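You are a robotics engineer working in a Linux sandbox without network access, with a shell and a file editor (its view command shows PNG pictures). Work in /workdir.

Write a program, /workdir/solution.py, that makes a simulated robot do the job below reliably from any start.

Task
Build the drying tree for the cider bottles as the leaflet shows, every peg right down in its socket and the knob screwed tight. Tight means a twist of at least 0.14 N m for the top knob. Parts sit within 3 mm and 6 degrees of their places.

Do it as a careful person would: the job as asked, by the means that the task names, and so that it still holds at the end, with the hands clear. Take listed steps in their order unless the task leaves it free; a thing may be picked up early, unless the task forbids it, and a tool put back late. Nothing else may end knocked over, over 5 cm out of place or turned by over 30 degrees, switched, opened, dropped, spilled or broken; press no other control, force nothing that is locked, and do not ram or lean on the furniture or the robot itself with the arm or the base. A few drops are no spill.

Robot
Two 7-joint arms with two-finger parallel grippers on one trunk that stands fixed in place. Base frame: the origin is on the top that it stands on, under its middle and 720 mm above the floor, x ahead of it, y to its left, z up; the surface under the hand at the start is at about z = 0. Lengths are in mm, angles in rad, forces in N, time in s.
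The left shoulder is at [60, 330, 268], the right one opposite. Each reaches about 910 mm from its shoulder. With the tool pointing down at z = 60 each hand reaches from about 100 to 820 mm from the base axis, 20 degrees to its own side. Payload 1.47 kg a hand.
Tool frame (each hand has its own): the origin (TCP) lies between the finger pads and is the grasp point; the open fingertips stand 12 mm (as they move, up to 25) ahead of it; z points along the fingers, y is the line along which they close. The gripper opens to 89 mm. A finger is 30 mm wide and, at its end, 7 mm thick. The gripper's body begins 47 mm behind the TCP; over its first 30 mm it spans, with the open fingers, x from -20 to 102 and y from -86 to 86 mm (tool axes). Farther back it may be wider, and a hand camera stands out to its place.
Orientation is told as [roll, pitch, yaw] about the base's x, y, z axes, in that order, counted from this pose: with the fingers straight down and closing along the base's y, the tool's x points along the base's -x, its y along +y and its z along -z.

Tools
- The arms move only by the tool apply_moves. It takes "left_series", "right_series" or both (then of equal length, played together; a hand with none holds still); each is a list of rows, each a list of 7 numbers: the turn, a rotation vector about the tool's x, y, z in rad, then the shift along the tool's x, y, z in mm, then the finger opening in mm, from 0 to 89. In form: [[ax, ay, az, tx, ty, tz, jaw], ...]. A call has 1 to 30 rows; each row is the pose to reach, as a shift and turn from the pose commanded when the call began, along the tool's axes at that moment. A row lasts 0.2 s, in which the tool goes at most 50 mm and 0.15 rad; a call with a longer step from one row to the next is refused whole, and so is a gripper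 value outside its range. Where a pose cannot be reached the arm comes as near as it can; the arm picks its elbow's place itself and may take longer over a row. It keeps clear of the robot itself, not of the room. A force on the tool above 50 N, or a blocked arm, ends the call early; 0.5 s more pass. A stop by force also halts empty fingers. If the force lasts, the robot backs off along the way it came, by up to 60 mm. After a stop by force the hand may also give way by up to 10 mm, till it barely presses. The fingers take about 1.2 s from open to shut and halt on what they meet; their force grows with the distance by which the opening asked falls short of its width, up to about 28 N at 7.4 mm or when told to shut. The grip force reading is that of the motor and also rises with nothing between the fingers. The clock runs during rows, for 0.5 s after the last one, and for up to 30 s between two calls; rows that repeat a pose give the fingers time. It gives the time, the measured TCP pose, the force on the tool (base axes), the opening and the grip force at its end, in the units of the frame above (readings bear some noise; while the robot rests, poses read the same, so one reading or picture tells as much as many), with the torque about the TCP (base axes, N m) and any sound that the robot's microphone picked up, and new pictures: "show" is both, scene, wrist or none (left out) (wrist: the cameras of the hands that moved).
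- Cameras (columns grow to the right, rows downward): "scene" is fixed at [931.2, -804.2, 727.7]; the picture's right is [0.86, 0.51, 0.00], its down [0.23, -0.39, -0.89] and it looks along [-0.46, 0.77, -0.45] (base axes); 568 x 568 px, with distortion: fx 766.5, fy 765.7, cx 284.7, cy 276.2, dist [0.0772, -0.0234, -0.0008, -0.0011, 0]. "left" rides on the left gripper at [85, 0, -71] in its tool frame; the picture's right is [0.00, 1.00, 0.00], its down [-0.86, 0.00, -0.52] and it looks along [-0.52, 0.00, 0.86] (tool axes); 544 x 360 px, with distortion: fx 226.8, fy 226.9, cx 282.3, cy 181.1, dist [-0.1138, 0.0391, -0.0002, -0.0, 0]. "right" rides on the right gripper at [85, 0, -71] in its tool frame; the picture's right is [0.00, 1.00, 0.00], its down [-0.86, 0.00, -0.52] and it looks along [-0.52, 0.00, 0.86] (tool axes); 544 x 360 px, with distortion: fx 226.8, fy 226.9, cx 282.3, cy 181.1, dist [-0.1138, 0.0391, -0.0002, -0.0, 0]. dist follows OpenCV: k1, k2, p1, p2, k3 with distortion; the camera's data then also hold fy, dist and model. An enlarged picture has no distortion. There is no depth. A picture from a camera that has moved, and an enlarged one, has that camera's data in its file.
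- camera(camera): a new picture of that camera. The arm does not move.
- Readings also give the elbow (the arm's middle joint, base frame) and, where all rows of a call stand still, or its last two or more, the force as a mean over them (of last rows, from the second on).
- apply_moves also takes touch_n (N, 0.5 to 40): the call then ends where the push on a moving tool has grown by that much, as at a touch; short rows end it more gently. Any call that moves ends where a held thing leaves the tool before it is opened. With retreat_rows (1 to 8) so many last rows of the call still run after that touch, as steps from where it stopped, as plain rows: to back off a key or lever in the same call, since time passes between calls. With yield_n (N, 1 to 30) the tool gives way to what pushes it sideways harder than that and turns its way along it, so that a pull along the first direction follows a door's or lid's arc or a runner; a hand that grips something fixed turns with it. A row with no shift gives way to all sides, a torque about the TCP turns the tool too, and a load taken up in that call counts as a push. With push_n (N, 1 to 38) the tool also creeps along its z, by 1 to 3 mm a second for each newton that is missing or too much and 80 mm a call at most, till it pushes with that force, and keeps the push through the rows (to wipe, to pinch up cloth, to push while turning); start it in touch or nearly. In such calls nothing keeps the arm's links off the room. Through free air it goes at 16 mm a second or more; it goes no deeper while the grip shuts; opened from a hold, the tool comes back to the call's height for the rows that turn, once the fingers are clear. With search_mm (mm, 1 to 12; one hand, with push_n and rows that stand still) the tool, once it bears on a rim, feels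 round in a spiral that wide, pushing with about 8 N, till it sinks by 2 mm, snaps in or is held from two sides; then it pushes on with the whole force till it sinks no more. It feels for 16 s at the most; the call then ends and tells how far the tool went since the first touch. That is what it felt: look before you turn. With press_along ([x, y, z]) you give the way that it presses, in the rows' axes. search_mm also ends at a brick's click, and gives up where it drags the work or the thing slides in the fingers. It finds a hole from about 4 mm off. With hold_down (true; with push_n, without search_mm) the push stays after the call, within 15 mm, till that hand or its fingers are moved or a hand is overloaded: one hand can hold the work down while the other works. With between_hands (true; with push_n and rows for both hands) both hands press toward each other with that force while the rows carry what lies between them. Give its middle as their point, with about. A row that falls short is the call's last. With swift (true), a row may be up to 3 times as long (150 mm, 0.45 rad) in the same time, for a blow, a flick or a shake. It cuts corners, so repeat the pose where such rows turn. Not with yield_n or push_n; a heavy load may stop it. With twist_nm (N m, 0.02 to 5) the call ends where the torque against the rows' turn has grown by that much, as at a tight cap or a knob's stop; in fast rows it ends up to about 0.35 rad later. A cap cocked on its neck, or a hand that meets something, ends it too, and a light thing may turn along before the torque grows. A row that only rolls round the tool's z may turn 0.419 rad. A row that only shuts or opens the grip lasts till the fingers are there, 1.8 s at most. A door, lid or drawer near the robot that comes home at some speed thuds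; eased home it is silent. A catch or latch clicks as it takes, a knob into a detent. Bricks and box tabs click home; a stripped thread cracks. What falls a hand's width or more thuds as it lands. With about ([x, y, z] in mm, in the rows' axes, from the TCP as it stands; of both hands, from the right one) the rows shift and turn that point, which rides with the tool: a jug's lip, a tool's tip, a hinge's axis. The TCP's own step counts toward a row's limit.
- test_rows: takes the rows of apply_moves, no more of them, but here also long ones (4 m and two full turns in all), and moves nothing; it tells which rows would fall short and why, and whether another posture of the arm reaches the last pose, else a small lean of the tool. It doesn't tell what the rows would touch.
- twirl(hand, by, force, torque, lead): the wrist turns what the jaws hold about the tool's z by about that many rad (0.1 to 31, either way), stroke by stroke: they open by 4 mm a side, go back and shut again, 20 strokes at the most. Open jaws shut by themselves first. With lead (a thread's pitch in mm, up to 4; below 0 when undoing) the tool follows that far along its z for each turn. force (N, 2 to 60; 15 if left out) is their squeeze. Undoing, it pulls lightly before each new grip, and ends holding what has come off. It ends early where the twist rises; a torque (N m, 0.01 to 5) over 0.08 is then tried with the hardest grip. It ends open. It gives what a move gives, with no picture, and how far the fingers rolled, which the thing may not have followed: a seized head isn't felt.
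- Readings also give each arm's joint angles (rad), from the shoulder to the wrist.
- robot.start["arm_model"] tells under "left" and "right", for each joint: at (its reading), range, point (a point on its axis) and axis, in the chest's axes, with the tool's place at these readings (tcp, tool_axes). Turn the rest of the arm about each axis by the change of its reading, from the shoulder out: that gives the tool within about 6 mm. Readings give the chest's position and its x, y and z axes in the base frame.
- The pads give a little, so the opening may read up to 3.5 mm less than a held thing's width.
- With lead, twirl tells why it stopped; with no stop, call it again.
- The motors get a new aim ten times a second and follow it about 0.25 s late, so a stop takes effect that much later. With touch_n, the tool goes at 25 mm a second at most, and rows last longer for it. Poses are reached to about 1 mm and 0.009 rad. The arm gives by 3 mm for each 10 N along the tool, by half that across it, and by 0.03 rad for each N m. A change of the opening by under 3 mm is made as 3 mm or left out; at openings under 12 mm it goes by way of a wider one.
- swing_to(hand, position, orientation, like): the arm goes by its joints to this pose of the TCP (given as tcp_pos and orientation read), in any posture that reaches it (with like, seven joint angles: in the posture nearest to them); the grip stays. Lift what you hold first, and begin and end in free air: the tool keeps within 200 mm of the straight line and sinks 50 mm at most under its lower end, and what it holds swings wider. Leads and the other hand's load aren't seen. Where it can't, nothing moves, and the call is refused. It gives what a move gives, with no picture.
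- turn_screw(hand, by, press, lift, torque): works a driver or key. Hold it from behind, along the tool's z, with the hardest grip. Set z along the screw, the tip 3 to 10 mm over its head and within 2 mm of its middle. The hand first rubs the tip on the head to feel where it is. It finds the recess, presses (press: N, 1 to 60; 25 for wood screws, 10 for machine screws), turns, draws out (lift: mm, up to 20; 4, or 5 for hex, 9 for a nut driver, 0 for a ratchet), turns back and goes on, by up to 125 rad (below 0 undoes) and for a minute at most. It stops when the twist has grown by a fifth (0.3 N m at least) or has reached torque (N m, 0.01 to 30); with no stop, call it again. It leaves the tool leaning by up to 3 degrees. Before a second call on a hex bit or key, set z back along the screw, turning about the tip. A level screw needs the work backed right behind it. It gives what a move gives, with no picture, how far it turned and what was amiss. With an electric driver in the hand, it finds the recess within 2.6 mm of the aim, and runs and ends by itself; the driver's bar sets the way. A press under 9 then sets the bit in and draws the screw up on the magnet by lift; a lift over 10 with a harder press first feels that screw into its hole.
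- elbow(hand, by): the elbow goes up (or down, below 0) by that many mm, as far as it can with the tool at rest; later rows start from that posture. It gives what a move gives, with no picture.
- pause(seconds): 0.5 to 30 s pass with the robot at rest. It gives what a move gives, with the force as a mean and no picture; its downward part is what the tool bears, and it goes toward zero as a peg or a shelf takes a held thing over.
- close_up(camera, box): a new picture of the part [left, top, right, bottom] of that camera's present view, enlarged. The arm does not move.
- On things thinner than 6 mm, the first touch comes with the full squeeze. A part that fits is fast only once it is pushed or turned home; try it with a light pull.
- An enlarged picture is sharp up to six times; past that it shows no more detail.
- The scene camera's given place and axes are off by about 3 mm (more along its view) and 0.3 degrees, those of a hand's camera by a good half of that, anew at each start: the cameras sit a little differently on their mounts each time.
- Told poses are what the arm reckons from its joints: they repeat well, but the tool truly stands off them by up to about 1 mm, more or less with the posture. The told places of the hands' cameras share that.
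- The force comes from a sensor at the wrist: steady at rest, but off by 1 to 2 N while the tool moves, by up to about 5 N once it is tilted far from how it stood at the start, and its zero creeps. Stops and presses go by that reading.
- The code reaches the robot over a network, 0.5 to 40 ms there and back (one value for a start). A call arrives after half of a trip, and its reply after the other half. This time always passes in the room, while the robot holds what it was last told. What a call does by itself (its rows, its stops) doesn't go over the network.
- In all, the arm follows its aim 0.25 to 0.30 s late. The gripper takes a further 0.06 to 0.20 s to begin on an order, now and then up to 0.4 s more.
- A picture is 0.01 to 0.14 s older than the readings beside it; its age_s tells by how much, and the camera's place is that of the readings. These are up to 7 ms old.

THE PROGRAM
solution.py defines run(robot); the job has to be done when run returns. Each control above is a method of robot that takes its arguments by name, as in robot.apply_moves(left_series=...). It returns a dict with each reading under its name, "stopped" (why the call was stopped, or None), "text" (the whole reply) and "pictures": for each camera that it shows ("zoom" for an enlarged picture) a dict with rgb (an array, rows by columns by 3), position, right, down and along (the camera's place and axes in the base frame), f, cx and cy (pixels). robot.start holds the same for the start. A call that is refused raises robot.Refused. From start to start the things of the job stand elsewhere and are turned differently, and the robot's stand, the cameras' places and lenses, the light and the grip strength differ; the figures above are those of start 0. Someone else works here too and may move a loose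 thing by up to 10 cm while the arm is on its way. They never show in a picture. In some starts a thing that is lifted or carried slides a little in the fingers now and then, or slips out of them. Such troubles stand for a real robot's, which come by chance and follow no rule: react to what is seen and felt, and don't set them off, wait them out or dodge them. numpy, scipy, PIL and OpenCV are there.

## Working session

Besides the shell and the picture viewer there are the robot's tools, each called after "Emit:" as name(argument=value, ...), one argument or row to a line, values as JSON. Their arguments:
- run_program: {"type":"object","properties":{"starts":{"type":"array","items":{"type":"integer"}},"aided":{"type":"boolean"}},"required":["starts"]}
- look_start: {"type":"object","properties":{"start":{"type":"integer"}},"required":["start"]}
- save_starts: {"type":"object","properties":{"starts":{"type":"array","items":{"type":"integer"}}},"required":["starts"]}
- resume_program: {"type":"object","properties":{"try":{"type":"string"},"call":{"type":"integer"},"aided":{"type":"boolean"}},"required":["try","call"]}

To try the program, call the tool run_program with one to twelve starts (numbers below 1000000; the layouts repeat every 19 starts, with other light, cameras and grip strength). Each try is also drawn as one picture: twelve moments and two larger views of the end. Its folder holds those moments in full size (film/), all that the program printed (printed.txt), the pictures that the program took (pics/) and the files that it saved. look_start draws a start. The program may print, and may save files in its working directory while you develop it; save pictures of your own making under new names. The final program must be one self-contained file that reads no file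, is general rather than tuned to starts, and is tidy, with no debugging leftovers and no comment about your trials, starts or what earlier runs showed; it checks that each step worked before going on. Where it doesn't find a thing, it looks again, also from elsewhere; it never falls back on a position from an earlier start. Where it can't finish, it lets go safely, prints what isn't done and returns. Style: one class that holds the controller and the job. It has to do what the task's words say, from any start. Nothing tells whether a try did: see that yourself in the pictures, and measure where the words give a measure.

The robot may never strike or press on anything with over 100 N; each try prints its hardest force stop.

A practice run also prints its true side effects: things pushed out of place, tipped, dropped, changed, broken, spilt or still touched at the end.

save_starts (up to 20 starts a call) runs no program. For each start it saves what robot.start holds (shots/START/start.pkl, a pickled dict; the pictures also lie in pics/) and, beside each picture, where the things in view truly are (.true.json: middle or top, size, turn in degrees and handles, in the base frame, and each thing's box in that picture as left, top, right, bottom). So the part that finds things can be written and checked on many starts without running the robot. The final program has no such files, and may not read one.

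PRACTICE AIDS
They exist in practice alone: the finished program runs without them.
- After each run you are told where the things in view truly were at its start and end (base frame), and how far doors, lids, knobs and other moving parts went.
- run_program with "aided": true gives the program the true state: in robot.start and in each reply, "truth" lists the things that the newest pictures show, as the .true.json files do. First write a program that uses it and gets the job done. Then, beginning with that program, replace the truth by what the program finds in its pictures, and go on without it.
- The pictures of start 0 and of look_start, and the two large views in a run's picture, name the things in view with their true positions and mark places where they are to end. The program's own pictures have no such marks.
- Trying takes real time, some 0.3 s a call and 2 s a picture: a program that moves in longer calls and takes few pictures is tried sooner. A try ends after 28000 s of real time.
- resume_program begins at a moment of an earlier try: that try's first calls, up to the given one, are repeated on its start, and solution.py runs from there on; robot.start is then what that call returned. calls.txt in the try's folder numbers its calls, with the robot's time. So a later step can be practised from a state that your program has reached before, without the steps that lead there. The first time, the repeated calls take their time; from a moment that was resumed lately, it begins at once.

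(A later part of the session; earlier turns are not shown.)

```bash
cd /workdir && ls -la . src dev && cat src/a_head.py src/b_shapes.py
```

```text
.:
total 60
drwxr-xr-x  9 agent agent  4096 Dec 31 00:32 .
drwxr-xr-x 22 root  root   4096 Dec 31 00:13 ..
drwxr-xr-x  2 agent agent  4096 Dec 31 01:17 dev
drwxr-xr-x  2 agent agent  4096 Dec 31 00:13 pics
drwxr-xr-x  9 agent agent  4096 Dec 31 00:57 runs
drwxr-xr-x 21 agent agent  4096 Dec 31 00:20 shots
-rw-r--r--  1 agent agent 19439 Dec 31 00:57 solution.py
drwxr-xr-x  2 agent agent  4096 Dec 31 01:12 src
drwxr-xr-x  3 agent agent  4096 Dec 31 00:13 start0
drwxr-xr-x  2 agent agent  4096 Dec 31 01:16 tmp

dev:
total 120
drwxr-xr-x 2 agent agent 4096 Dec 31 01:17 .
drwxr-xr-x 9 agent agent 4096 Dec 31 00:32 ..
-rw-r--r-- 1 agent agent 2535 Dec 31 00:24 base.py
-rw-r--r-- 1 agent agent 1603 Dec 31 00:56 col.py
-rw-r--r-- 1 agent agent 1739 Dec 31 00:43 dbg0.py
-rw-r--r-- 1 agent agent 1437 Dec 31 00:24 e1.py
-rw-r--r-- 1 agent agent 1050 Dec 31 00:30 e2.py
-rw-r--r-- 1 agent agent 2776 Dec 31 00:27 fit_geo.py
-rw-r--r-- 1 agent agent 2800 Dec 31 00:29 fit_geo2.py
-rw-r--r-- 1 agent agent 3784 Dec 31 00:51 fit_geo3.py
-rw-r--r-- 1 agent agent 1125 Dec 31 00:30 grid.py
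-rw-r--r-- 1 agent agent  504 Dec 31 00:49 jlib.py
-rw-r--r-- 1 agent agent 1561 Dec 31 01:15 lib.py
-rw-r--r-- 1 agent agent  740 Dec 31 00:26 mont.py
-rw-r--r-- 1 agent agent  560 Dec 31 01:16 ov.py
-rw-r--r-- 1 agent agent 5564 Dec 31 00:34 p1.py
-rw-r--r-- 1 agent agent  387 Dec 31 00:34 p1_init.py
-rw-r--r-- 1 agent agent  463 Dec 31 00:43 p2.py
-rw-r--r-- 1 agent agent 1958 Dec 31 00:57 p3.py
-rw-r--r-- 1 agent agent 1411 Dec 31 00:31 pole.py
-rw-r--r-- 1 agent agent 1949 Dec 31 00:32 reach.py
-rw-r--r-- 1 agent agent 1838 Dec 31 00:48 reach2.py
-rw-r--r-- 1 agent agent  668 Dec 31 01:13 t_coarse.py
-rw-r--r-- 1 agent agent  816 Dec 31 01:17 t_cost.py
-rw-r--r-- 1 agent agent 1608 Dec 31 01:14 t_fit.py
-rw-r--r-- 1 agent agent  620 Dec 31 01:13 t_member.py
-rw-r--r-- 1 agent agent 2376 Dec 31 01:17 t_plan.py
-rw-r--r-- 1 agent agent  718 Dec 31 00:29 top.py
-rw-r--r-- 1 agent agent 3451 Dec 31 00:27 vis0.py

src:
total 84
drwxr-xr-x 2 agent agent  4096 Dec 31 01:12 .
drwxr-xr-x 9 agent agent  4096 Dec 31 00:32 ..
-rw-r--r-- 1 agent agent  4840 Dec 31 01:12 a_head.py
-rw-r--r-- 1 agent agent 12810 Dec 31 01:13 b_shapes.py
-rw-r--r-- 1 agent agent  3893 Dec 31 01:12 c_class.py
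-rw-r--r-- 1 agent agent  8287 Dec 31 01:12 c_kin.py
-rw-r--r-- 1 agent agent  6645 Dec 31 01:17 d_move.py
-rw-r--r-- 1 agent agent 10840 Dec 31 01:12 e_see.py
-rw-r--r-- 1 agent agent 10686 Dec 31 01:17 f_job.py
-rw-r--r-- 1 agent agent    48 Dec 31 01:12 z_run.py
"""Builds the bottle drying tree: red tier, six pegs, green tier, knob, six more pegs.

Lengths are in mm and angles in rad. A pose is a 4 x 4 matrix in the base frame. Each part has its
origin in the middle of its foot and its z along its axis. Parts are found by their colour and
measured by fitting their edges in enlarged pictures; a held part is lined up with its seat by
measuring both with the same camera.
"""
import cv2
import numpy as np
from scipy.optimize import linear_sum_assignment
from scipy.spatial.transform import Rotation

HANDS = ("left", "right")
X, Y, Z = np.eye(3)
DOWN = np.diag([-1.0, 1.0, -1.0])  # tool axes at orientation [0, 0, 0]
SIXTH = np.pi / 3
NO_WAY = 1e3  # the cost of what can't be reached

# The parts.
HUB_TOP, HEX_H, TIER_H, STUD_H = 50.0, 20.0, 115.0, 10.0
SOCKET_TILT, MOUTH_R, MOUTH_Z, SOCKET_DEPTH = np.radians(35), 45.8, 45.1, 30.0
PEG_L, PEG_END_R = 120.0, 4.25
RACK_TOP = 30.0
RACK_HOLES = [(x, y, 6.0) for x in (-52, 0, 52) for y in (-26, 26)]
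THREAD_PITCH = 1.5

# The hand as balls (x, y, z, radius) in the tool frame, without the fingers.
HAND_BALLS = [(0, y, z, r) for y in (-24, 24) for z, r in ((-72, 29), (-118, 36))] + [
    (92, 0, -82, 24), (58, 0, -108, 14), (-36, 0, -98, 25), (0, 0, -168, 48), (0, 0, -238, 50)]
PALM = 46.3  # from the TCP back to the gripper's body
# The robot's own mast and its clamp as capsules (end, end, radius).
MAST = [((0, 10, 100), (-165, 10, 700), 30), ((-165, 10, 700), (-150, 10, 830), 45),
        ((-110, 5, 105), (45, 5, 105), 28), ((0, 0, 0), (0, 0, 50), 58)]


# ---------------------------------------------------------------------- geometry

def unit(v):
    v = np.asarray(v, float)
    return v / np.maximum(np.linalg.norm(v, axis=-1, keepdims=True), 1e-12)


def turn(rotvec):
    return Rotation.from_rotvec(rotvec).as_matrix()


def frame(at=(0, 0, 0), axes=np.eye(3)):
    pose = np.eye(4)
    pose[:3, :3], pose[:3, 3] = axes, at
    return pose


def upright(at, yaw):
    return frame(at, turn(Z * yaw))


def place(pose, points):
    return np.asarray(points, float) @ pose[:3, :3].T + pose[:3, 3]


def inverse(pose):
    return frame(-pose[:3, :3].T @ pose[:3, 3], pose[:3, :3].T)


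def shifted(pose, by):
    """The pose shifted along the base's axes."""
    return frame(pose[:3, 3] + by, pose[:3, :3])


def ahead(pose, mm):
    """The pose shifted along its own z."""
    return pose @ frame(Z * mm)


def rolled(pose, angle):
    """The pose turned about its own z."""
    return pose @ upright((0, 0, 0), angle)


def wrap(angle, period=2 * np.pi):
    return (angle + period / 2) % period - period / 2


def yaw_of(pose):
    return np.arctan2(pose[1, 0], pose[0, 0])


def tilt_of(pose):
    return np.arccos(np.clip(pose[2, 2], -1, 1))


def distance(pose, other):
    return np.linalg.norm(pose[:3, 3] - other[:3, 3])


def lattice(*ranges):
    return np.stack(np.meshgrid(*ranges, indexing="ij"), -1).astype(float)


def gap_to_capsules(points, capsules):
    """Distance of each point from the nearest of the capsules (end, end, radius)."""
    if not capsules:
        return np.full(points.shape[:-1], 1e3)
    a, b, r = (np.array(column, np.float32) for column in zip(*capsules))
    flat, along = points.reshape(-1, 3).astype(np.float32), b - a
    length2 = (along ** 2).sum(1) + 1e-6
    reach = flat @ along.T - (a * along).sum(1)
    t = np.clip(reach / length2, 0, 1)
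    to_a = (flat ** 2).sum(1)[:, None] - 2 * flat @ a.T + (a ** 2).sum(1)
    gaps = np.sqrt(np.maximum(to_a - t * (2 * reach - t * length2), 0)) - r
    return gaps.min(1).reshape(points.shape[:-1])


def hidden(points, eye, cylinders):
    """Which points lie behind one of the cylinders (end, end, radius), as seen from the eye."""
    a, b, r = (np.array(column, float) for column in zip(*cylinders))
    height, axis = np.linalg.norm(b - a, axis=1), unit(b - a)
    ray, start = unit(eye - points), points[:, None] - a
    start_z, ray_z = (start * axis).sum(2), ray @ axis.T + 1e-9
    slope = np.maximum(1 - ray_z ** 2, 1e-9)
    half = (start * ray[:, None]).sum(2) - start_z * ray_z
    root2 = half ** 2 - slope * ((start ** 2).sum(2) - start_z ** 2 - r ** 2)
    root, ends = np.sqrt(np.maximum(root2, 0)), np.sort([-start_z / ray_z, (height - start_z) / ray_z], 0)
    enters = np.maximum(np.maximum((-half - root) / slope, ends[0]), 1.0)
    leaves = np.minimum(np.minimum((root - half) / slope, ends[1]), np.linalg.norm(eye - points, axis=1)[:, None])
    return ((root2 > 0) & (leaves > enters)).any(1)


def placed(pose, capsules):
    return [(place(pose, a), place(pose, b), r) for a, b, r in capsules]


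def socket_seat(k):
    """Pose of a peg that is right down in socket k, in its tier's frame."""
    return ahead(upright((0, 0, 0), k * SIXTH) @ frame((MOUTH_R, 0, MOUTH_Z), turn(Y * SOCKET_TILT)), -SOCKET_DEPTH)


# ---------------------------------------------------------------------- shapes
# A shape has sharp edges (points and their directions), rods whose outlines show, solids that hide
# what lies behind them, a hull of capsules for the arms to avoid, and points inside and outside
# its coloured body. Its yaw repeats after the period.

def ring(radius, z, count, pose=np.eye(4)):
    angle = np.arange(count) * 2 * np.pi / count
    out = np.stack([np.cos(angle), np.sin(angle), 0 * angle], 1)
    return np.stack([place(pose, radius * out + z * Z), np.cross(Z, out) @ pose[:3, :3].T], 1)


def stroke(a, b, count):
    points = a + (np.arange(count)[:, None] + 0.5) / count * (b - a)
    return np.stack([points, np.tile(unit(b - a), (count, 1))], 1)


def loop(corners, count):
    corners = np.array(corners, float)
    return np.vstack([stroke(a, b, count) for a, b in zip(corners, np.roll(corners, -1, 0))])


def polygon(radius, z, sides, count):
    return loop(ring(radius, z, sides)[:, 0], count)


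def hexagon(foot):
    """Edges of the hexagonal spigot that a tier sits on."""
    return [polygon(10.4, foot + HEX_H, 6, 4), polygon(12.7, foot + HEX_H - 3, 6, 4), polygon(12.7, foot, 6, 3)]


def shape(edges, rods=(), solids=(), hull=(), inside=(), outside=(), period=0.0):
    edges = np.vstack(edges)
    return dict(edges=edges, rods=list(rods), solids=list(solids), hull=list(hull), period=period,
                inside=np.array(inside), outside=np.array(outside), size=np.linalg.norm(edges[:, 0, :2], axis=1).max())


def tier_shape(top_edges, top_r, top_h):
    mouths = [ahead(socket_seat(k), SOCKET_DEPTH) for k in range(6)]

    def sockets(start, end, radius):
        return [capsule for mouth in mouths for capsule in placed(mouth, [(Z * start, Z * end, radius)])]

    top = (Z * TIER_H, Z * (TIER_H + top_h - 3), top_r)
    return shape([ring(20.3, TIER_H - 0.3, 36), ring(21, 0.5, 24), *top_edges]
                 + [ring(r, 0, 16, mouth) for mouth in mouths for r in (9.7, 7.65)],
                 rods=[(Z * 45, Z * 112, 21), *sockets(-22, -1, 9.7)],
                 solids=[(Z, Z * (TIER_H - 1), 20.6), top, *sockets(-45, -0.3, 9.4)],
                 hull=[(Z * 21, Z * (TIER_H - 10), 22), top, *sockets(-30, -4, 11)],
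                 inside=[*ring(14, 20, 4)[:, 0], *ring(14, 65, 4)[:, 0], *ring(14, 105, 4)[:, 0], *ring(30, 30, 6)[:, 0]],
                 outside=ring(80, 30, 16)[:, 0], period=SIXTH)


def box(half_x, half_y, z):
    return [(half_x * i, half_y * j, z) for i, j in ((1, 1), (-1, 1), (-1, -1), (1, -1))]


HUB_EDGES = [ring(21, HUB_TOP, 24), ring(34, 7.2, 32), ring(21, 22, 16)]
HUB_SOLIDS = [(Z, Z * (HUB_TOP - 0.3), 20.6), (Z * HUB_TOP, Z * (HUB_TOP + HEX_H - 3), 10.8)]
RIM = ring(123, 16, 12)[:, 0]
SHAPES = {
    "dish": shape([*HUB_EDGES, ring(111.6, 7, 64), ring(120.6, 24.7, 64)], solids=HUB_SOLIDS,
                  hull=[(Z * 10, Z * 50, 22), *((a, b, 13) for a, b in zip(RIM, np.roll(RIM, 1, 0)))],
                  inside=[*ring(60, 24, 8)[:, 0], *ring(110, 24, 24)[:, 0]], outside=ring(135, 24, 24)[:, 0]),
    "hub": shape([*HUB_EDGES, *hexagon(HUB_TOP)], solids=HUB_SOLIDS, period=SIXTH),
    "red": tier_shape(hexagon(TIER_H), 10.8, HEX_H),
    "green": tier_shape([], 4.5, STUD_H + 3),
    "knob": shape([polygon(14, 36, 12, 3), polygon(19, 31, 12, 4), polygon(19, 17, 12, 4), ring(13, 0, 24)],
                  solids=[(Z * 17.3, Z * 30.7, 18), (Z * 0.3, Z * 35.7, 12.7)], hull=[(Z * 18, Z * 20, 21)],
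                  inside=[*ring(12, 30, 8)[:, 0], Z * 30, Z * 15], outside=ring(42, 15, 12)[:, 0], period=SIXTH / 2),
    "rack": shape([loop(box(75, 48, RACK_TOP), 24), loop(box(75, 48, 0), 12)]
                  + [ring(7.3, RACK_TOP, 12, frame((x, y, 0))) for x, y, _ in RACK_HOLES],
                  solids=[((-74, y, 15), (74, y, 15), 14.5) for y in (-33, -11, 11, 33)],
                  hull=[((-64, y, 15), (64, y, 15), 17) for y in (-33, 0, 33)],
                  inside=lattice((-68, -26, 26, 68), (-41, 0, 41), (RACK_TOP,)).reshape(-1, 3),
                  outside=loop(box(95, 68, 15), 6)[:, 0], period=np.pi),
    "peg": shape([ring(6, 2.2, 24), ring(6, PEG_L - 2.2, 24), ring(PEG_END_R, 0, 12), ring(PEG_END_R, PEG_L, 12)],
                 rods=[(Z * 4, Z * 60, 6), (Z * 60, Z * (PEG_L - 4), 6)],
                 solids=[(Z * 2.3, Z * (PEG_L - 2.3), 5.8)], hull=[(Z * 5, Z * (PEG_L - 5), 6)]),
}
# Colours against the table's, as logarithms: red over green, blue over green, lightness and its spread.
COLOURS = {"dish": (-0.32, 0.36, -0.4, 1.2), "red": (1.28, -0.08, -1.0, 1.2), "green": (-0.72, -0.45, -1.2, 1.2),
           "rack": (0.14, -0.28, 0.1, 0.5)}


def kind_of(name):
    return name.split()[0]


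def shape_of(name):
    return SHAPES[kind_of(name)]


def outline(form, pose, eye, solids):
    """The edge points of a shape that can be seen from the eye, and their directions."""
    local_eye, edges = place(inverse(pose), eye), [form["edges"]]
    for a, b, radius in form["rods"]:
        axis = unit(b - a)
        toward = local_eye - a - axis * ((local_eye - a) @ axis)
        near = min(radius / np.linalg.norm(toward), 0.99)
        for side in (-1, 1):
            out = radius * (near * unit(toward) + side * np.sqrt(1 - near ** 2) * np.cross(axis, unit(toward)))
            edges.append(stroke(a + out, b + out, int(np.linalg.norm(b - a) / 6) + 1))
    edges = np.vstack(edges)
    points, directions = place(pose, edges[:, 0]), edges[:, 1] @ pose[:3, :3].T
    seen = ~hidden(points, eye, solids + placed(pose, form["solids"]))
    return points[seen], directions[seen]


# ---------------------------------------------------------------------- pictures

def project(view, points):
    """Pixels of the points; those that lie outside the lens's field get pixels far off the picture."""
    local = (points - view["eye"]) @ view["axes"].T
    flat = local[..., :2] / np.maximum(local[..., 2:], 1e-3)
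    r2 = np.minimum((flat ** 2).sum(-1, keepdims=True), 4.0)
    return np.clip(flat * (1 + view["dist"][0] * r2 + view["dist"][1] * r2 ** 2) * view["f"] + view["c"], -1e4, 1e4)


def in_picture(view, pixels, margin=3):
    return ((pixels > margin) & (pixels < np.array(view["image"].shape[1::-1]) - 1 - margin)).all(-1)


def sample(image, pixels, border=cv2.BORDER_CONSTANT):
    return cv2.remap(image, pixels.astype(np.float32), None, cv2.INTER_LINEAR, borderMode=border)


def pixel_normals(view, points, directions):
    pixels = project(view, points)
    along = unit(project(view, points + 0.1 * directions) - pixels)
    return pixels, along[:, ::-1] * (-1, 1)


def colour_match(view, kind, ground):
    """How well each pixel matches the colour of a kind of part, from 0 to 1."""
    tone = np.log(view["image"] + 0.05)
    pixels = project(view, ground[::4, ::4])
    tone = tone - np.median(sample(tone, pixels)[in_picture(view, pixels)], 0)
    red, blue, light = tone[..., 0] - tone[..., 1], tone[..., 2] - tone[..., 1], tone.mean(2)
    if kind == "knob":
        return np.clip(-2.5 * light - 0.8, 0, 1) * np.clip(2.5 - 7 * np.hypot(red, blue - 0.08), 0, 1)
    its_red, its_blue, its_light, spread = COLOURS[kind]
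    along, across = np.array([red * its_red + blue * its_blue, red * its_blue - blue * its_red]) / (
        its_red ** 2 + its_blue ** 2)
    return np.clip(2.5 * along - 3.5 * abs(across) - 0.5, 0, 1) * np.exp(-((light - its_light) / spread) ** 4)


def likely_places(view, kind, height, reach=1000.0, step=5.0):
    """Poses, best first, at which the picture has a patch of a part's colour and size."""
    form, ground = SHAPES[kind], lattice(np.arange(-100, reach, step), np.arange(-reach, reach, step), (0,))[:, :, 0]
    match = colour_match(view, kind, ground).astype(np.float32)
    points = np.vstack([form["inside"], form["outside"]])
    weights = np.r_[np.full(len(form["inside"]), 1 / len(form["inside"])),
                    np.full(len(form["outside"]), -1 / len(form["outside"]))]
    layers = {z: sample(match, project(view, ground + (z + height) * Z)) for z in set(points[:, 2])}
    yaws = np.arange(0, np.pi, np.pi / 18) if form["period"] > SIXTH else [0.0]
    scores = np.array([cv2.blur(sum(
        weight * np.roll(layers[z], (-round(x / step), -round(y / step)), (0, 1))
        for weight, (x, y, _), z in zip(weights, points @ turn(Z * yaw).T, points[:, 2])), (3, 3)) for yaw in yaws])
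    found = []
    while scores.max() > 0.42 and len(found) < 3:
        k, i, j = np.unravel_index(scores.argmax(), scores.shape)
        found.append(upright(ground[i, j] + height * Z, yaws[k]))
        scores[:, np.linalg.norm(ground - ground[i, j], axis=2) < 40 + form["size"]] = 0
    return found


def edge_maps(view, slack):
    """For eight directions: how strong an edge lies within slack pixels of each pixel."""
    tone = np.sqrt(view["image"] + 0.01)
    dx, dy = cv2.Sobel(tone, -1, 1, 0) / 8, cv2.Sobel(tone, -1, 0, 1) / 8
    xx, xy, yy = (dx * dx).sum(2), (dx * dy).sum(2), (dy * dy).sum(2)
    across = [np.sqrt(np.maximum(xx * c * c + 2 * xy * c * s + yy * s * s, 0)).astype(np.float32)
              for c, s in ring(1, 0, 16)[:8, 0, :2]]
    near = cv2.getStructuringElement(cv2.MORPH_ELLIPSE, (2 * int(slack) + 1,) * 2)
    edges = [np.maximum(across[k] - 1.5 * across[k - 4], 0) for k in range(8)]
    return np.array([cv2.GaussianBlur(cv2.dilate(e / (e + 0.012), near), (0, 0), 0.5 + slack / 2) for e in edges])


def best_pose(view, form, poses, shifts, solids, step):
    """Of the poses, each with all the shifts, the one whose outline lies on the strongest edges."""
    maps = edge_maps(view, 0.5 * step * pixels_per_mm(view, poses[0]))
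    best, best_score = poses[0], 0.0
    for pose in poses:
        points, directions = outline(form, pose, view["eye"], solids)
        pixels, normals = pixel_normals(view, points, directions)
        bins = np.round(np.arctan2(normals[:, 1], normals[:, 0]) * 8 / np.pi).astype(int) % 8
        pixels = project(view, points + shifts[:, None])
        column, row = np.moveaxis(np.round(np.clip(pixels, 0, np.array(maps.shape[:0:-1]) - 1)).astype(int), 2, 0)
        scores = (maps[bins, row, column] * in_picture(view, pixels)).sum(1) / (len(points) + 10)
        if scores.max() > best_score:
            best, best_score = shifted(pose, shifts[scores.argmax()]), scores.max()
    return best


def pixels_per_mm(view, pose):
    return view["f"][0] / np.linalg.norm(place(pose, Z * 40) - view["eye"])


def edge_offsets(view, pixels, normals, reach):
    """How far along its normal each pixel is from the nearest clear edge, or NaN."""
    offsets = np.arange(-reach - 1, reach + 1.1, 0.5)
    across = pixels[:, None] + normals[:, None] * offsets[:, None]
    profile = sum(sample(view["image"], across + aside * normals[:, None, ::-1] * (1, -1), cv2.BORDER_REPLICATE)
                  for aside in (-1.5, 0, 1.5)) / 3
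    slope = np.linalg.norm(profile[:, 2:] - profile[:, :-2], axis=2)
    before, here, after = slope[:, :-2], slope[:, 1:-1], slope[:, 2:]
    clear = (here >= before) & (here > after) & (here > 0.024 * np.sqrt(profile[:, 2:-2].mean(2) + 0.01))
    worth = clear * np.sqrt(here) * np.exp(-(offsets[2:-2] / reach) ** 2)
    peak = offsets[2:-2] + 0.25 * (before - after) / np.minimum(before - 2 * here + after, -1e-9)
    return np.where(worth.max(1) > 0, peak[np.arange(len(pixels)), worth.argmax(1)], np.nan)


def fit(view, form, pose, anchor, spread, solids, step):
    """Moves a pose till its outline lies on the picture's edges.

    It may shift and turn about the anchor's axes by about the spread. Returns the pose and the share
    of its outline that then lies on an edge.
    """
    move, first = np.zeros(6), max(3.0, 1.5 * step * pixels_per_mm(view, pose))
    for reach in [*np.geomspace(first, 2.5, 6), 2.5, 2.5]:
        moved = anchor @ frame(move[:3], turn(move[3:])) @ inverse(anchor) @ pose
        points, directions = outline(form, moved, view["eye"], solids)
        pixels, normals = pixel_normals(view, points, directions)
        shown = in_picture(view, pixels)
        if shown.sum() < 20:
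            return pose, 0.0
        points, pixels, normals = points[shown], pixels[shown], normals[shown]
        offsets = np.nan_to_num(edge_offsets(view, pixels, normals, reach), nan=1e3)
        axes = anchor[:3, :3].T
        ways = [*axes, *(np.cross(axis, points - anchor[:3, 3]) for axis in axes)]
        jacobian = np.array([((project(view, points + 1e-3 * way) - pixels) * normals).sum(1) / 1e-3 for way in ways])
        weighted = jacobian / (1 + (3 * offsets / reach) ** 2) ** 2
        stiffness = np.array(spread, float) ** -2
        move += np.linalg.solve(weighted @ jacobian.T + np.diag(stiffness), weighted @ offsets - stiffness * move)
    return moved, (abs(offsets) < 1.2).sum() / (len(offsets) + 5)
```

```bash
cd /workdir && cat src/c_class.py src/c_kin.py src/d_move.py
```

```text
# ---------------------------------------------------------------------- grips

PEGS = [f"peg {i}" for i in range(12)]
ROLLS = np.arange(12) * np.pi / 6
TILTS = (0.0, -0.3, 0.3, -0.6, 0.6)  # between the tool and a part's axis, for when a straight grip is out of reach
# For each kind of part: the TCP's height on it, its width there and the opening to come with.
GRIPS = {"red": (100, 42, 89), "green": (100, 42, 89), "knob": (38, 36.7, 70), "peg": (105, 12, 36)}
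# How far above its seat a part first meets what it goes on.
ENTRY = {"red": HEX_H, "green": HEX_H, "knob": STUD_H, "peg": SOCKET_DEPTH}
# Where a hand looks when something is missing.
SURVEY = [("right", (250, -100, 0)), ("left", (550, 250, 0)), ("left", (300, 100, 0)), ("left", (300, 600, 0)),
          ("right", (500, -200, 0)), ("left", (750, 450, 0)), ("right", (650, 0, 0)), ("right", (250, -450, 0))]


def grip_on(name, tilt, roll=0.0):
    """Pose of the tool that grips a part, in the part's frame. The knob is taken by its flats."""
    return upright(Z * GRIPS[kind_of(name)][0], roll + np.pi / 12 * (name == "knob")) @ frame(axes=turn(Y * tilt) @ DOWN)


def palm_on_peg(tilt):
    """Pose of the tool whose palm lies on a peg's top, in the peg's frame."""
    return ahead(frame(Z * (PEG_L + PEG_END_R * abs(np.tan(tilt))), turn(Y * tilt) @ DOWN), PALM)


class BottleTree:
    """The controller and the job. A step that fails raises RuntimeError and is then tried afresh."""

    def __init__(self, robot):
        self.robot, self.state = robot, dict(robot.start)
        self.jaw = dict.fromkeys(HANDS, 89.0)
        self.arms = {hand: self.read_arm(hand) for hand in HANDS}
        self.mount = {camera: np.zeros(3) for camera in (*HANDS, "scene")}  # errors of the cameras' told places
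        self.lens = {hand: (self.view(hand, robot.start["pictures"][hand]), self.pose(hand)) for hand in HANDS}
        self.missing = ["dish", "red", "green", "knob", "rack 0", "rack 1"]
        # Each part's holder (the table, a hand or another part) and its pose on that holder.
        self.parts = {name: ("table", frame(Z * -5000)) for name in self.missing}
        self.parts.update({peg: (f"rack {i // 6}", frame(RACK_HOLES[i % 6])) for i, peg in enumerate(PEGS)})
        self.ground = {}  # where each part was last seen on the table
        self.at_work = None
        self.dice = np.random.default_rng(0)

    # ------------------------------------------------------------------ where things are

    def where(self, name):
        if name == "table":
            return np.eye(4)
        if name in HANDS:
            return self.pose(name)
        holder, local = self.parts[name]
        return self.where(holder) @ local

    def note(self, name, pose, holder=None):
        holder = holder or self.parts[name][0]
        self.parts[name] = holder, inverse(self.where(holder)) @ pose

    def lowest(self, name):
        """The part at the bottom of the stack that this one is in."""
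        holder = self.parts[name][0]
        return self.lowest(holder) if holder in self.parts else name

    def on(self, holder):
        return [name for name in self.parts if self.parts[name][0] == holder]

    def capsules(self, which, skip):
        """The hulls or the solids of all parts but those to skip."""
        return [capsule for name in self.parts if name not in skip
                for capsule in placed(self.where(name), shape_of(name)[which])]

    def clear_ground(self):
        """Strips of table, from the dish to the other parts, on which nothing unknown stands."""
        if "dish" not in self.ground:
            return []
        dish = self.ground["dish"][:3, 3] * (1, 1, 0)
        return [(dish, dish, 130)] + [
            (dish, point * (1, 1, 0), 60) for name, pose in self.ground.items()
            for point in place(pose, RACK_HOLES if kind_of(name) == "rack" else [(0, 0, 0)])]

    # ------------------------------------------------------------------ arm model

    def read_arm(self, hand):
        """Joint axes and a hull of balls for one arm, in the base frame at its first readings."""
        model = self.robot.start["arm_model"][hand]
        chest = frame(self.state["chest position"], np.array(self.state["chest axes"]).T)
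        point, axis = place(chest, model["point"]), unit(np.array(model["axis"]) @ chest[:3, :3].T)
        tool = chest @ frame(model["tcp"], Rotation.from_matrix(np.transpose(model["tool_axes"])).as_matrix())
        shoulder, elbow, wrist, side = point[0], point[3], point[5], np.sign(axis[0, 2])
        bend, bulge = wrist + axis[4] * ((elbow - wrist) @ axis[4]), shoulder + 60 * side * axis[1]
        chains = [(0, shoulder * (1, 1, 0), shoulder, 50, 6),
                  (2, bulge, bulge + 0.3 * (point[2] - shoulder), 52, 2),
                  (3, (shoulder + point[2]) / 2, point[2], 54, 3),
                  (3, elbow - 55 * axis[3], elbow + 55 * axis[3], 52, 3),
                  (4, bend, (bend + 3 * wrist) / 4, 50, 5),
                  (5, wrist - 30 * axis[5], wrist + 30 * axis[5], 50, 2)]
        balls = [(link, p, r) for link, a, b, r, n in chains for p in np.linspace(a, b, n)]
        return dict(at=np.array(model["at"]), limits=np.array(model["range"]), point=point, axis=axis,
                    tool=tool, side=side, link=np.array([b[0] for b in balls]),
                    centre=np.array([b[1] for b in balls]), radius=np.array([b[2] for b in balls], float))

    def links(self, hand, joints):
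        """For n postures: how each link has moved from the model's posture, n x 8 x 4 x 4."""
        arm = self.arms[hand]
        angles = np.atleast_2d(joints) - arm["at"]
        moved = np.tile(np.eye(4), (len(angles), 8, 1, 1))
        for i in range(7):
            step = np.tile(np.eye(4), (len(angles), 1, 1))
            step[:, :3, :3] = turn(angles[:, i, None] * arm["axis"][i])
            step[:, :3, 3] = arm["point"][i] - step[:, :3, :3] @ arm["point"][i]
            moved[:, i + 1] = moved[:, i] @ step
        return moved

    def tool_at(self, hand, joints):
        return self.links(hand, joints)[:, 7] @ self.arms[hand]["tool"]

    def solve(self, hand, poses, joints, rounds=25):
        """Postures near the given ones that reach the poses, and which of them do."""
        arm, joints = self.arms[hand], np.array(joints, float)
        for _ in range(rounds):
            moved = self.links(hand, joints)
            tool = moved[:, 7] @ arm["tool"]
            spin = Rotation.from_matrix(poses[:, :3, :3] @ tool[:, :3, :3].transpose(0, 2, 1)).as_rotvec()
            miss = np.hstack([(poses[:, :3, 3] - tool[:, :3, 3]) / 300, spin])
            axis = np.einsum("nkij,kj->nki", moved[:, :7, :3, :3], arm["axis"])
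            point = np.einsum("nkij,kj->nki", moved[:, :7, :3, :3], arm["point"]) + moved[:, :7, :3, 3]
            jacobian = np.concatenate([np.cross(axis, tool[:, None, :3, 3] - point) / 300, axis], 2)
            inner = jacobian.transpose(0, 2, 1) @ jacobian + 2e-3 * np.eye(6)
            step = (jacobian @ np.linalg.solve(inner, miss[..., None]))[..., 0]
            joints += step / np.maximum(1, np.abs(step).max(1, keepdims=True) / 0.5)
            joints[:, :6] = np.clip(joints[:, :6], *arm["limits"][:6].T)
        return joints, np.linalg.norm(miss, axis=1) < 3e-3

    def hull(self, hand, joints, loaded=True):
        """Centres (n x m x 3) and radii of the balls round the arm, the hand, its fingers and its load."""
        arm, jaw, moved = self.arms[hand], self.jaw[hand], self.links(hand, joints)
        load = [capsule for name in self.on(hand) if loaded
                for capsule in placed(self.parts[name][1], shape_of(name)["hull"])]
        if self.on(hand):
            jaw = self.state[hand + "_grip_width"]
        carried = np.array(HAND_BALLS + [ball for side in (-1, 1) for ball in (
            (0, side * (46 + 0.3 * jaw), -35 - 0.3 * jaw, 15), (0, side * (16 + jaw / 2), -22, 18),
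            (-8, side * (6 + jaw / 2), 14 - jaw / 8, 12), (8, side * (6 + jaw / 2), 14 - jaw / 8, 12))] + [
            (*p, r + 2) for a, b, r in load for p in np.linspace(a, b, int(np.linalg.norm(b - a) / 22) + 2)], float)
        moved = moved[:, np.r_[arm["link"], np.full(len(carried), 7)]]
        centre = np.vstack([arm["centre"], place(arm["tool"], carried[:, :3])])
        return (np.einsum("nkij,kj->nki", moved[..., :3, :3], centre) + moved[..., :3, 3],
                np.r_[arm["radius"], carried[:, 3]])

    def balls(self, hand, joints=None):
        """The hull of an arm as capsules."""
        centres, radii = self.hull(hand, self.joints(hand) if joints is None else joints)
        return [(p, p, r) for centre in centres for p, r in zip(centre, radii)]

    def clearance(self, hand, joints, working=None, alone=False):
        """Least room round the arm in each posture.

        The part it is working on doesn't count, and the fingers then need less room. Alone, only the
        other arm's column counts.
        """
        centre, radius = self.hull(hand, joints, not working)
        link = self.arms[hand]["link"]
        column, elbow, fingers = (link == 0).sum(), np.argmax(link == 4) - 3, len(link) + len(HAND_BALLS)
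        other = self.balls(HANDS[hand == "left"])
        apart = gap_to_capsules(centre[:, column:], MAST + other[:column if alone else None]) - radius[column:]
        folded = np.linalg.norm(centre[:, len(link):, None] - centre[:, None, :elbow], axis=3) - radius[:elbow]
        outer = centre[:, elbow:]
        room = np.minimum(gap_to_capsules(outer, self.capsules("hull", [working, *self.on(hand)])),
                          self.room_over_table(outer)) - radius[elbow:]
        if working:
            room[:, fingers - elbow:] *= 3
        return np.minimum(np.minimum(apart.min(1), room.min(1)), (folded.min(2) - radius[len(link):]).min(1))

    def room_over_table(self, points):
        """Room above the table. Away from the parts, where the leaflet may lean, it counts as filled."""
        height, aside = points[..., 2], gap_to_capsules(points * (1, 1, 0), self.clear_ground())
        return np.minimum(height, np.maximum(height - 280, 0.5 * height - 0.87 * aside + 25))

    def strain(self, hand, joints):
        """Cost of postures: near a limit, with a straight wrist or elbow, or with the elbow swung out."""
        arm = self.arms[hand]
        spare = np.minimum(joints - arm["limits"][:, 0], arm["limits"][:, 1] - joints)
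        cost = (np.maximum(0, 0.6 - spare) ** 2).sum(1) * 12 + NO_WAY * (spare.min(1) < 0.1)
        cost += 12 * np.maximum(0, 0.6 - joints[:, 5]) ** 2 + 12 * np.maximum(0, 0.8 - joints[:, 3]) ** 2
        return cost + 0.4 * joints[:, 2] ** 2 + 0.3 * joints[:, 4] ** 2 + 0.05 * joints[:, 6] ** 2

    def postures(self, hand, courses, working=None, alone=False):
        """For each course (a few poses passed in turn): its best postures and their cost."""
        arm, courses = self.arms[hand], np.array(courses)
        swivels = (-0.9, -0.4, 0, 0.4, 0.9)
        poses = np.repeat(courses, len(swivels), 0)
        wrist = poses[:, 0, :3, 3] - 240 * poses[:, 0, :3, 2] - arm["point"][0]
        bearing, swivel = np.arctan2(wrist[:, 1], wrist[:, 0]), np.tile(swivels, len(courses))
        joints = np.tile([0, 0, 0, 1.7, 0, 1.3, 0], (len(poses), 1))
        joints[:, 0], joints[:, 2] = arm["side"] * (bearing + swivel), -arm["side"] * swivel
        joints[:, 6] = wrap(arm["side"] * (bearing - np.arctan2(poses[:, 0, 1, 0], poses[:, 0, 0, 0])))
        cost, passed = np.zeros(len(poses)), []
        for i in range(poses.shape[1]):
            joints, reached = self.solve(hand, poses[:, i], joints, 10 if i else 20)
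            if i == 0:
                joints[:, 6] = wrap(joints[:, 6])
            room = self.clearance(hand, joints, working if i else None, alone)
            cost = np.maximum(cost, self.strain(hand, joints) + (np.maximum(0, 40 - room) / 16) ** 2
                              + NO_WAY * (~reached | (room < 4)))
            passed.append(joints)
        best = np.arange(len(courses)) * len(swivels) + cost.reshape(-1, len(swivels)).argmin(1)
        return np.stack(passed, 1)[best], cost[best]

    # ------------------------------------------------------------------ moving

    def call(self, control, **arguments):
        reply = getattr(self.robot, control)(**arguments)
        self.state.update(reply)
        return reply

    def pose(self, hand):
        axes = Rotation.from_euler("xyz", self.state[hand + "_orientation"]).as_matrix() @ DOWN
        return frame(self.state[hand + "_tcp_pos"], axes)

    def joints(self, hand):
        return np.array(self.state[hand + "_joint angles"])

    def line(self, hand, goal, pace=30.0, settle=1, **options):
        """Goes straight to the goal at pace mm a row. Returns why it stopped early, or None."""
        step = inverse(self.pose(hand)) @ goal
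        shift, spin = step[:3, 3], Rotation.from_matrix(step[:3, :3]).as_rotvec()
        count = int(np.clip(np.ceil(max(np.linalg.norm(shift) / pace, np.linalg.norm(spin) / 0.12)), 1, 30 - settle))
        shares = [*np.arange(1, count + 1) / count] + [1.0] * settle
        rows = [[*(share * spin).tolist(), *(share * shift).tolist(), float(self.jaw[hand])] for share in shares]
        stopped = self.call("apply_moves", **{hand + "_series": rows}, **options)["stopped"]
        self.check_load(hand)
        return stopped

    def move(self, hand, goal, **options):
        """A straight move that has to get there."""
        stopped = self.line(hand, goal, **options)
        if stopped or distance(self.pose(hand), goal) > 8:
            raise RuntimeError(f"the {hand} hand did not get through ({stopped or 'out of reach'})")

    def set_jaw(self, hand, opening):
        """Opens or shuts the fingers and returns their opening."""
        self.jaw[hand] = opening
        self.call("apply_moves", **{hand + "_series": [[0.0] * 6 + [float(opening)]] * 2})
        return self.state[hand + "_grip_width"]

    def route(self, hand, goal):
        """Postures that lead to the goal posture with room all along the way, or None."""
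        start, limits = self.joints(hand), self.arms[hand]["limits"]
        ends = self.clearance(hand, np.array([start, goal]))
        shares = np.linspace(0, 1, 13)[:, None]

        def flaws(routes):
            legs = routes[:, :-1, None] * (1 - shares) + routes[:, 1:, None] * shares
            ways = legs.reshape(len(routes), -1, 7)
            room = self.clearance(hand, ways.reshape(-1, 7)).reshape(ways.shape[:2])
            gone = np.cumsum(np.linalg.norm(np.diff(ways, axis=1, prepend=ways[:, :1]), axis=2), 1)
            wanted = np.minimum(35, np.minimum(ends[0] - 4 + 25 * gone, ends[1] - 4 + 25 * (gone[:, -1:] - gone)))
            return np.maximum(0, wanted - room).max(1) + 0.5 * gone[:, -1], (wanted - room).max(1)

        routes, best_cost = np.linspace(start, goal, 4)[None], np.inf
        for attempt in range(10):
            cost, lack = flaws(routes)
            if cost.min() < best_cost:
                best, best_cost, best_lack = routes[cost.argmin()], cost.min(), lack[cost.argmin()]
            if best_lack <= 0:
                return best[1:] if attempt else best[-1:]
            routes = np.repeat(best[None], 24, 0)
            spread = self.dice.uniform(0.1, 1, (24, 1, 1)) * (0.4, 0.4, 0.2, 0.4, 0.3, 0.4, 0.5)
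            routes[:, 1:3] += spread * (self.dice.normal(size=(24, 1, 7)) + 0.6 * self.dice.normal(size=(24, 2, 7)))
            routes[:, 1:3] = np.clip(routes[:, 1:3], limits[:, 0] + 0.15, limits[:, 1] - 0.15)
        return best[1:] if best_lack < 12 else None

    def swing(self, hand, goal, joints, splits=3):
        """Goes by the joints to a posture; a way that the robot finds too curved is taken in halves."""
        angles = Rotation.from_matrix(goal[:3, :3] @ DOWN).as_euler("xyz")
        try:
            stopped = self.call("swing_to", hand=hand, position=goal[:3, 3].tolist(), orientation=angles.tolist(),
                                like=joints.tolist())["stopped"]
        except self.robot.Refused as refusal:
            if not splits:
                raise RuntimeError(f"the {hand} arm can't swing there ({refusal})") from refusal
            half = (self.joints(hand) + joints) / 2
            self.swing(hand, self.tool_at(hand, half)[0], half, splits - 1)
            self.swing(hand, goal, joints, splits - 1)
        else:
            self.check_load(hand)
            if stopped:
                raise RuntimeError(f"the {hand} arm was stopped ({stopped})")

    def travel(self, hand, courses, joints, cost):
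        """Takes the hand through free air to the start of the cheapest course it finds a way to."""
        cost = cost + 0.1 * np.linalg.norm(joints[:, 0] - self.joints(hand), axis=1)
        for i in np.argsort(cost)[:4]:
            route = self.route(hand, joints[i, 0]) if cost[i] < NO_WAY else None
            if route is not None:
                for via in route[:-1]:
                    self.swing(hand, self.tool_at(hand, via)[0], via)
                self.swing(hand, courses[i][0], route[-1])
                return i
        raise RuntimeError(f"the {hand} arm finds no free way")

    def make_way(self, hand, others):
        """Parks an arm high on its own side, with its shoulder turned clear of the other arm's balls."""
        arm, swivels = self.arms[hand], np.array([0, -1, 1, -2, 2, 2.6, -2.6])
        bearing = -arm["side"] * np.pi / 4
        at = arm["point"][0] * (1, 1, 0) + turn(Z * bearing) @ (340, 0, 420)
        courses = np.tile(frame(at, turn(Z * (bearing + np.pi)) @ DOWN), (len(swivels), 1, 1, 1))
        joints = np.tile([0, -0.3, 0, 1.9, 0, 1.6, 0], (len(swivels), 1))
        joints[:, 0], joints[:, 2] = arm["side"] * bearing + swivels, -swivels
        joints, reached = self.solve(hand, courses[:, 0], joints)
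        centre, radius = self.hull(hand, np.vstack([joints, self.joints(hand)]))
        room = np.minimum((gap_to_capsules(centre, others) - radius).min(1), 45)
        if self.at_work == hand or room[-1] < room.max() - 5:
            cost = 2 * abs(swivels) - room[:-1] + 2 * NO_WAY * (~reached | (self.clearance(hand, joints) < 20))
            self.travel(hand, courses, joints[:, None], cost)

    def approach(self, hand, courses, working=None, extra=0.0):
        """Takes the hand to the start of the best of the courses and returns which that is."""
        joints, cost = self.postures(hand, courses, working, alone=True)
        if cost.min() < NO_WAY:
            self.make_way(HANDS[hand == "left"], self.balls(hand, joints[(cost + extra).argmin()]))
            self.at_work = hand
            joints, cost = self.postures(hand, courses, working)
        return self.travel(hand, courses, joints, cost + extra)
```

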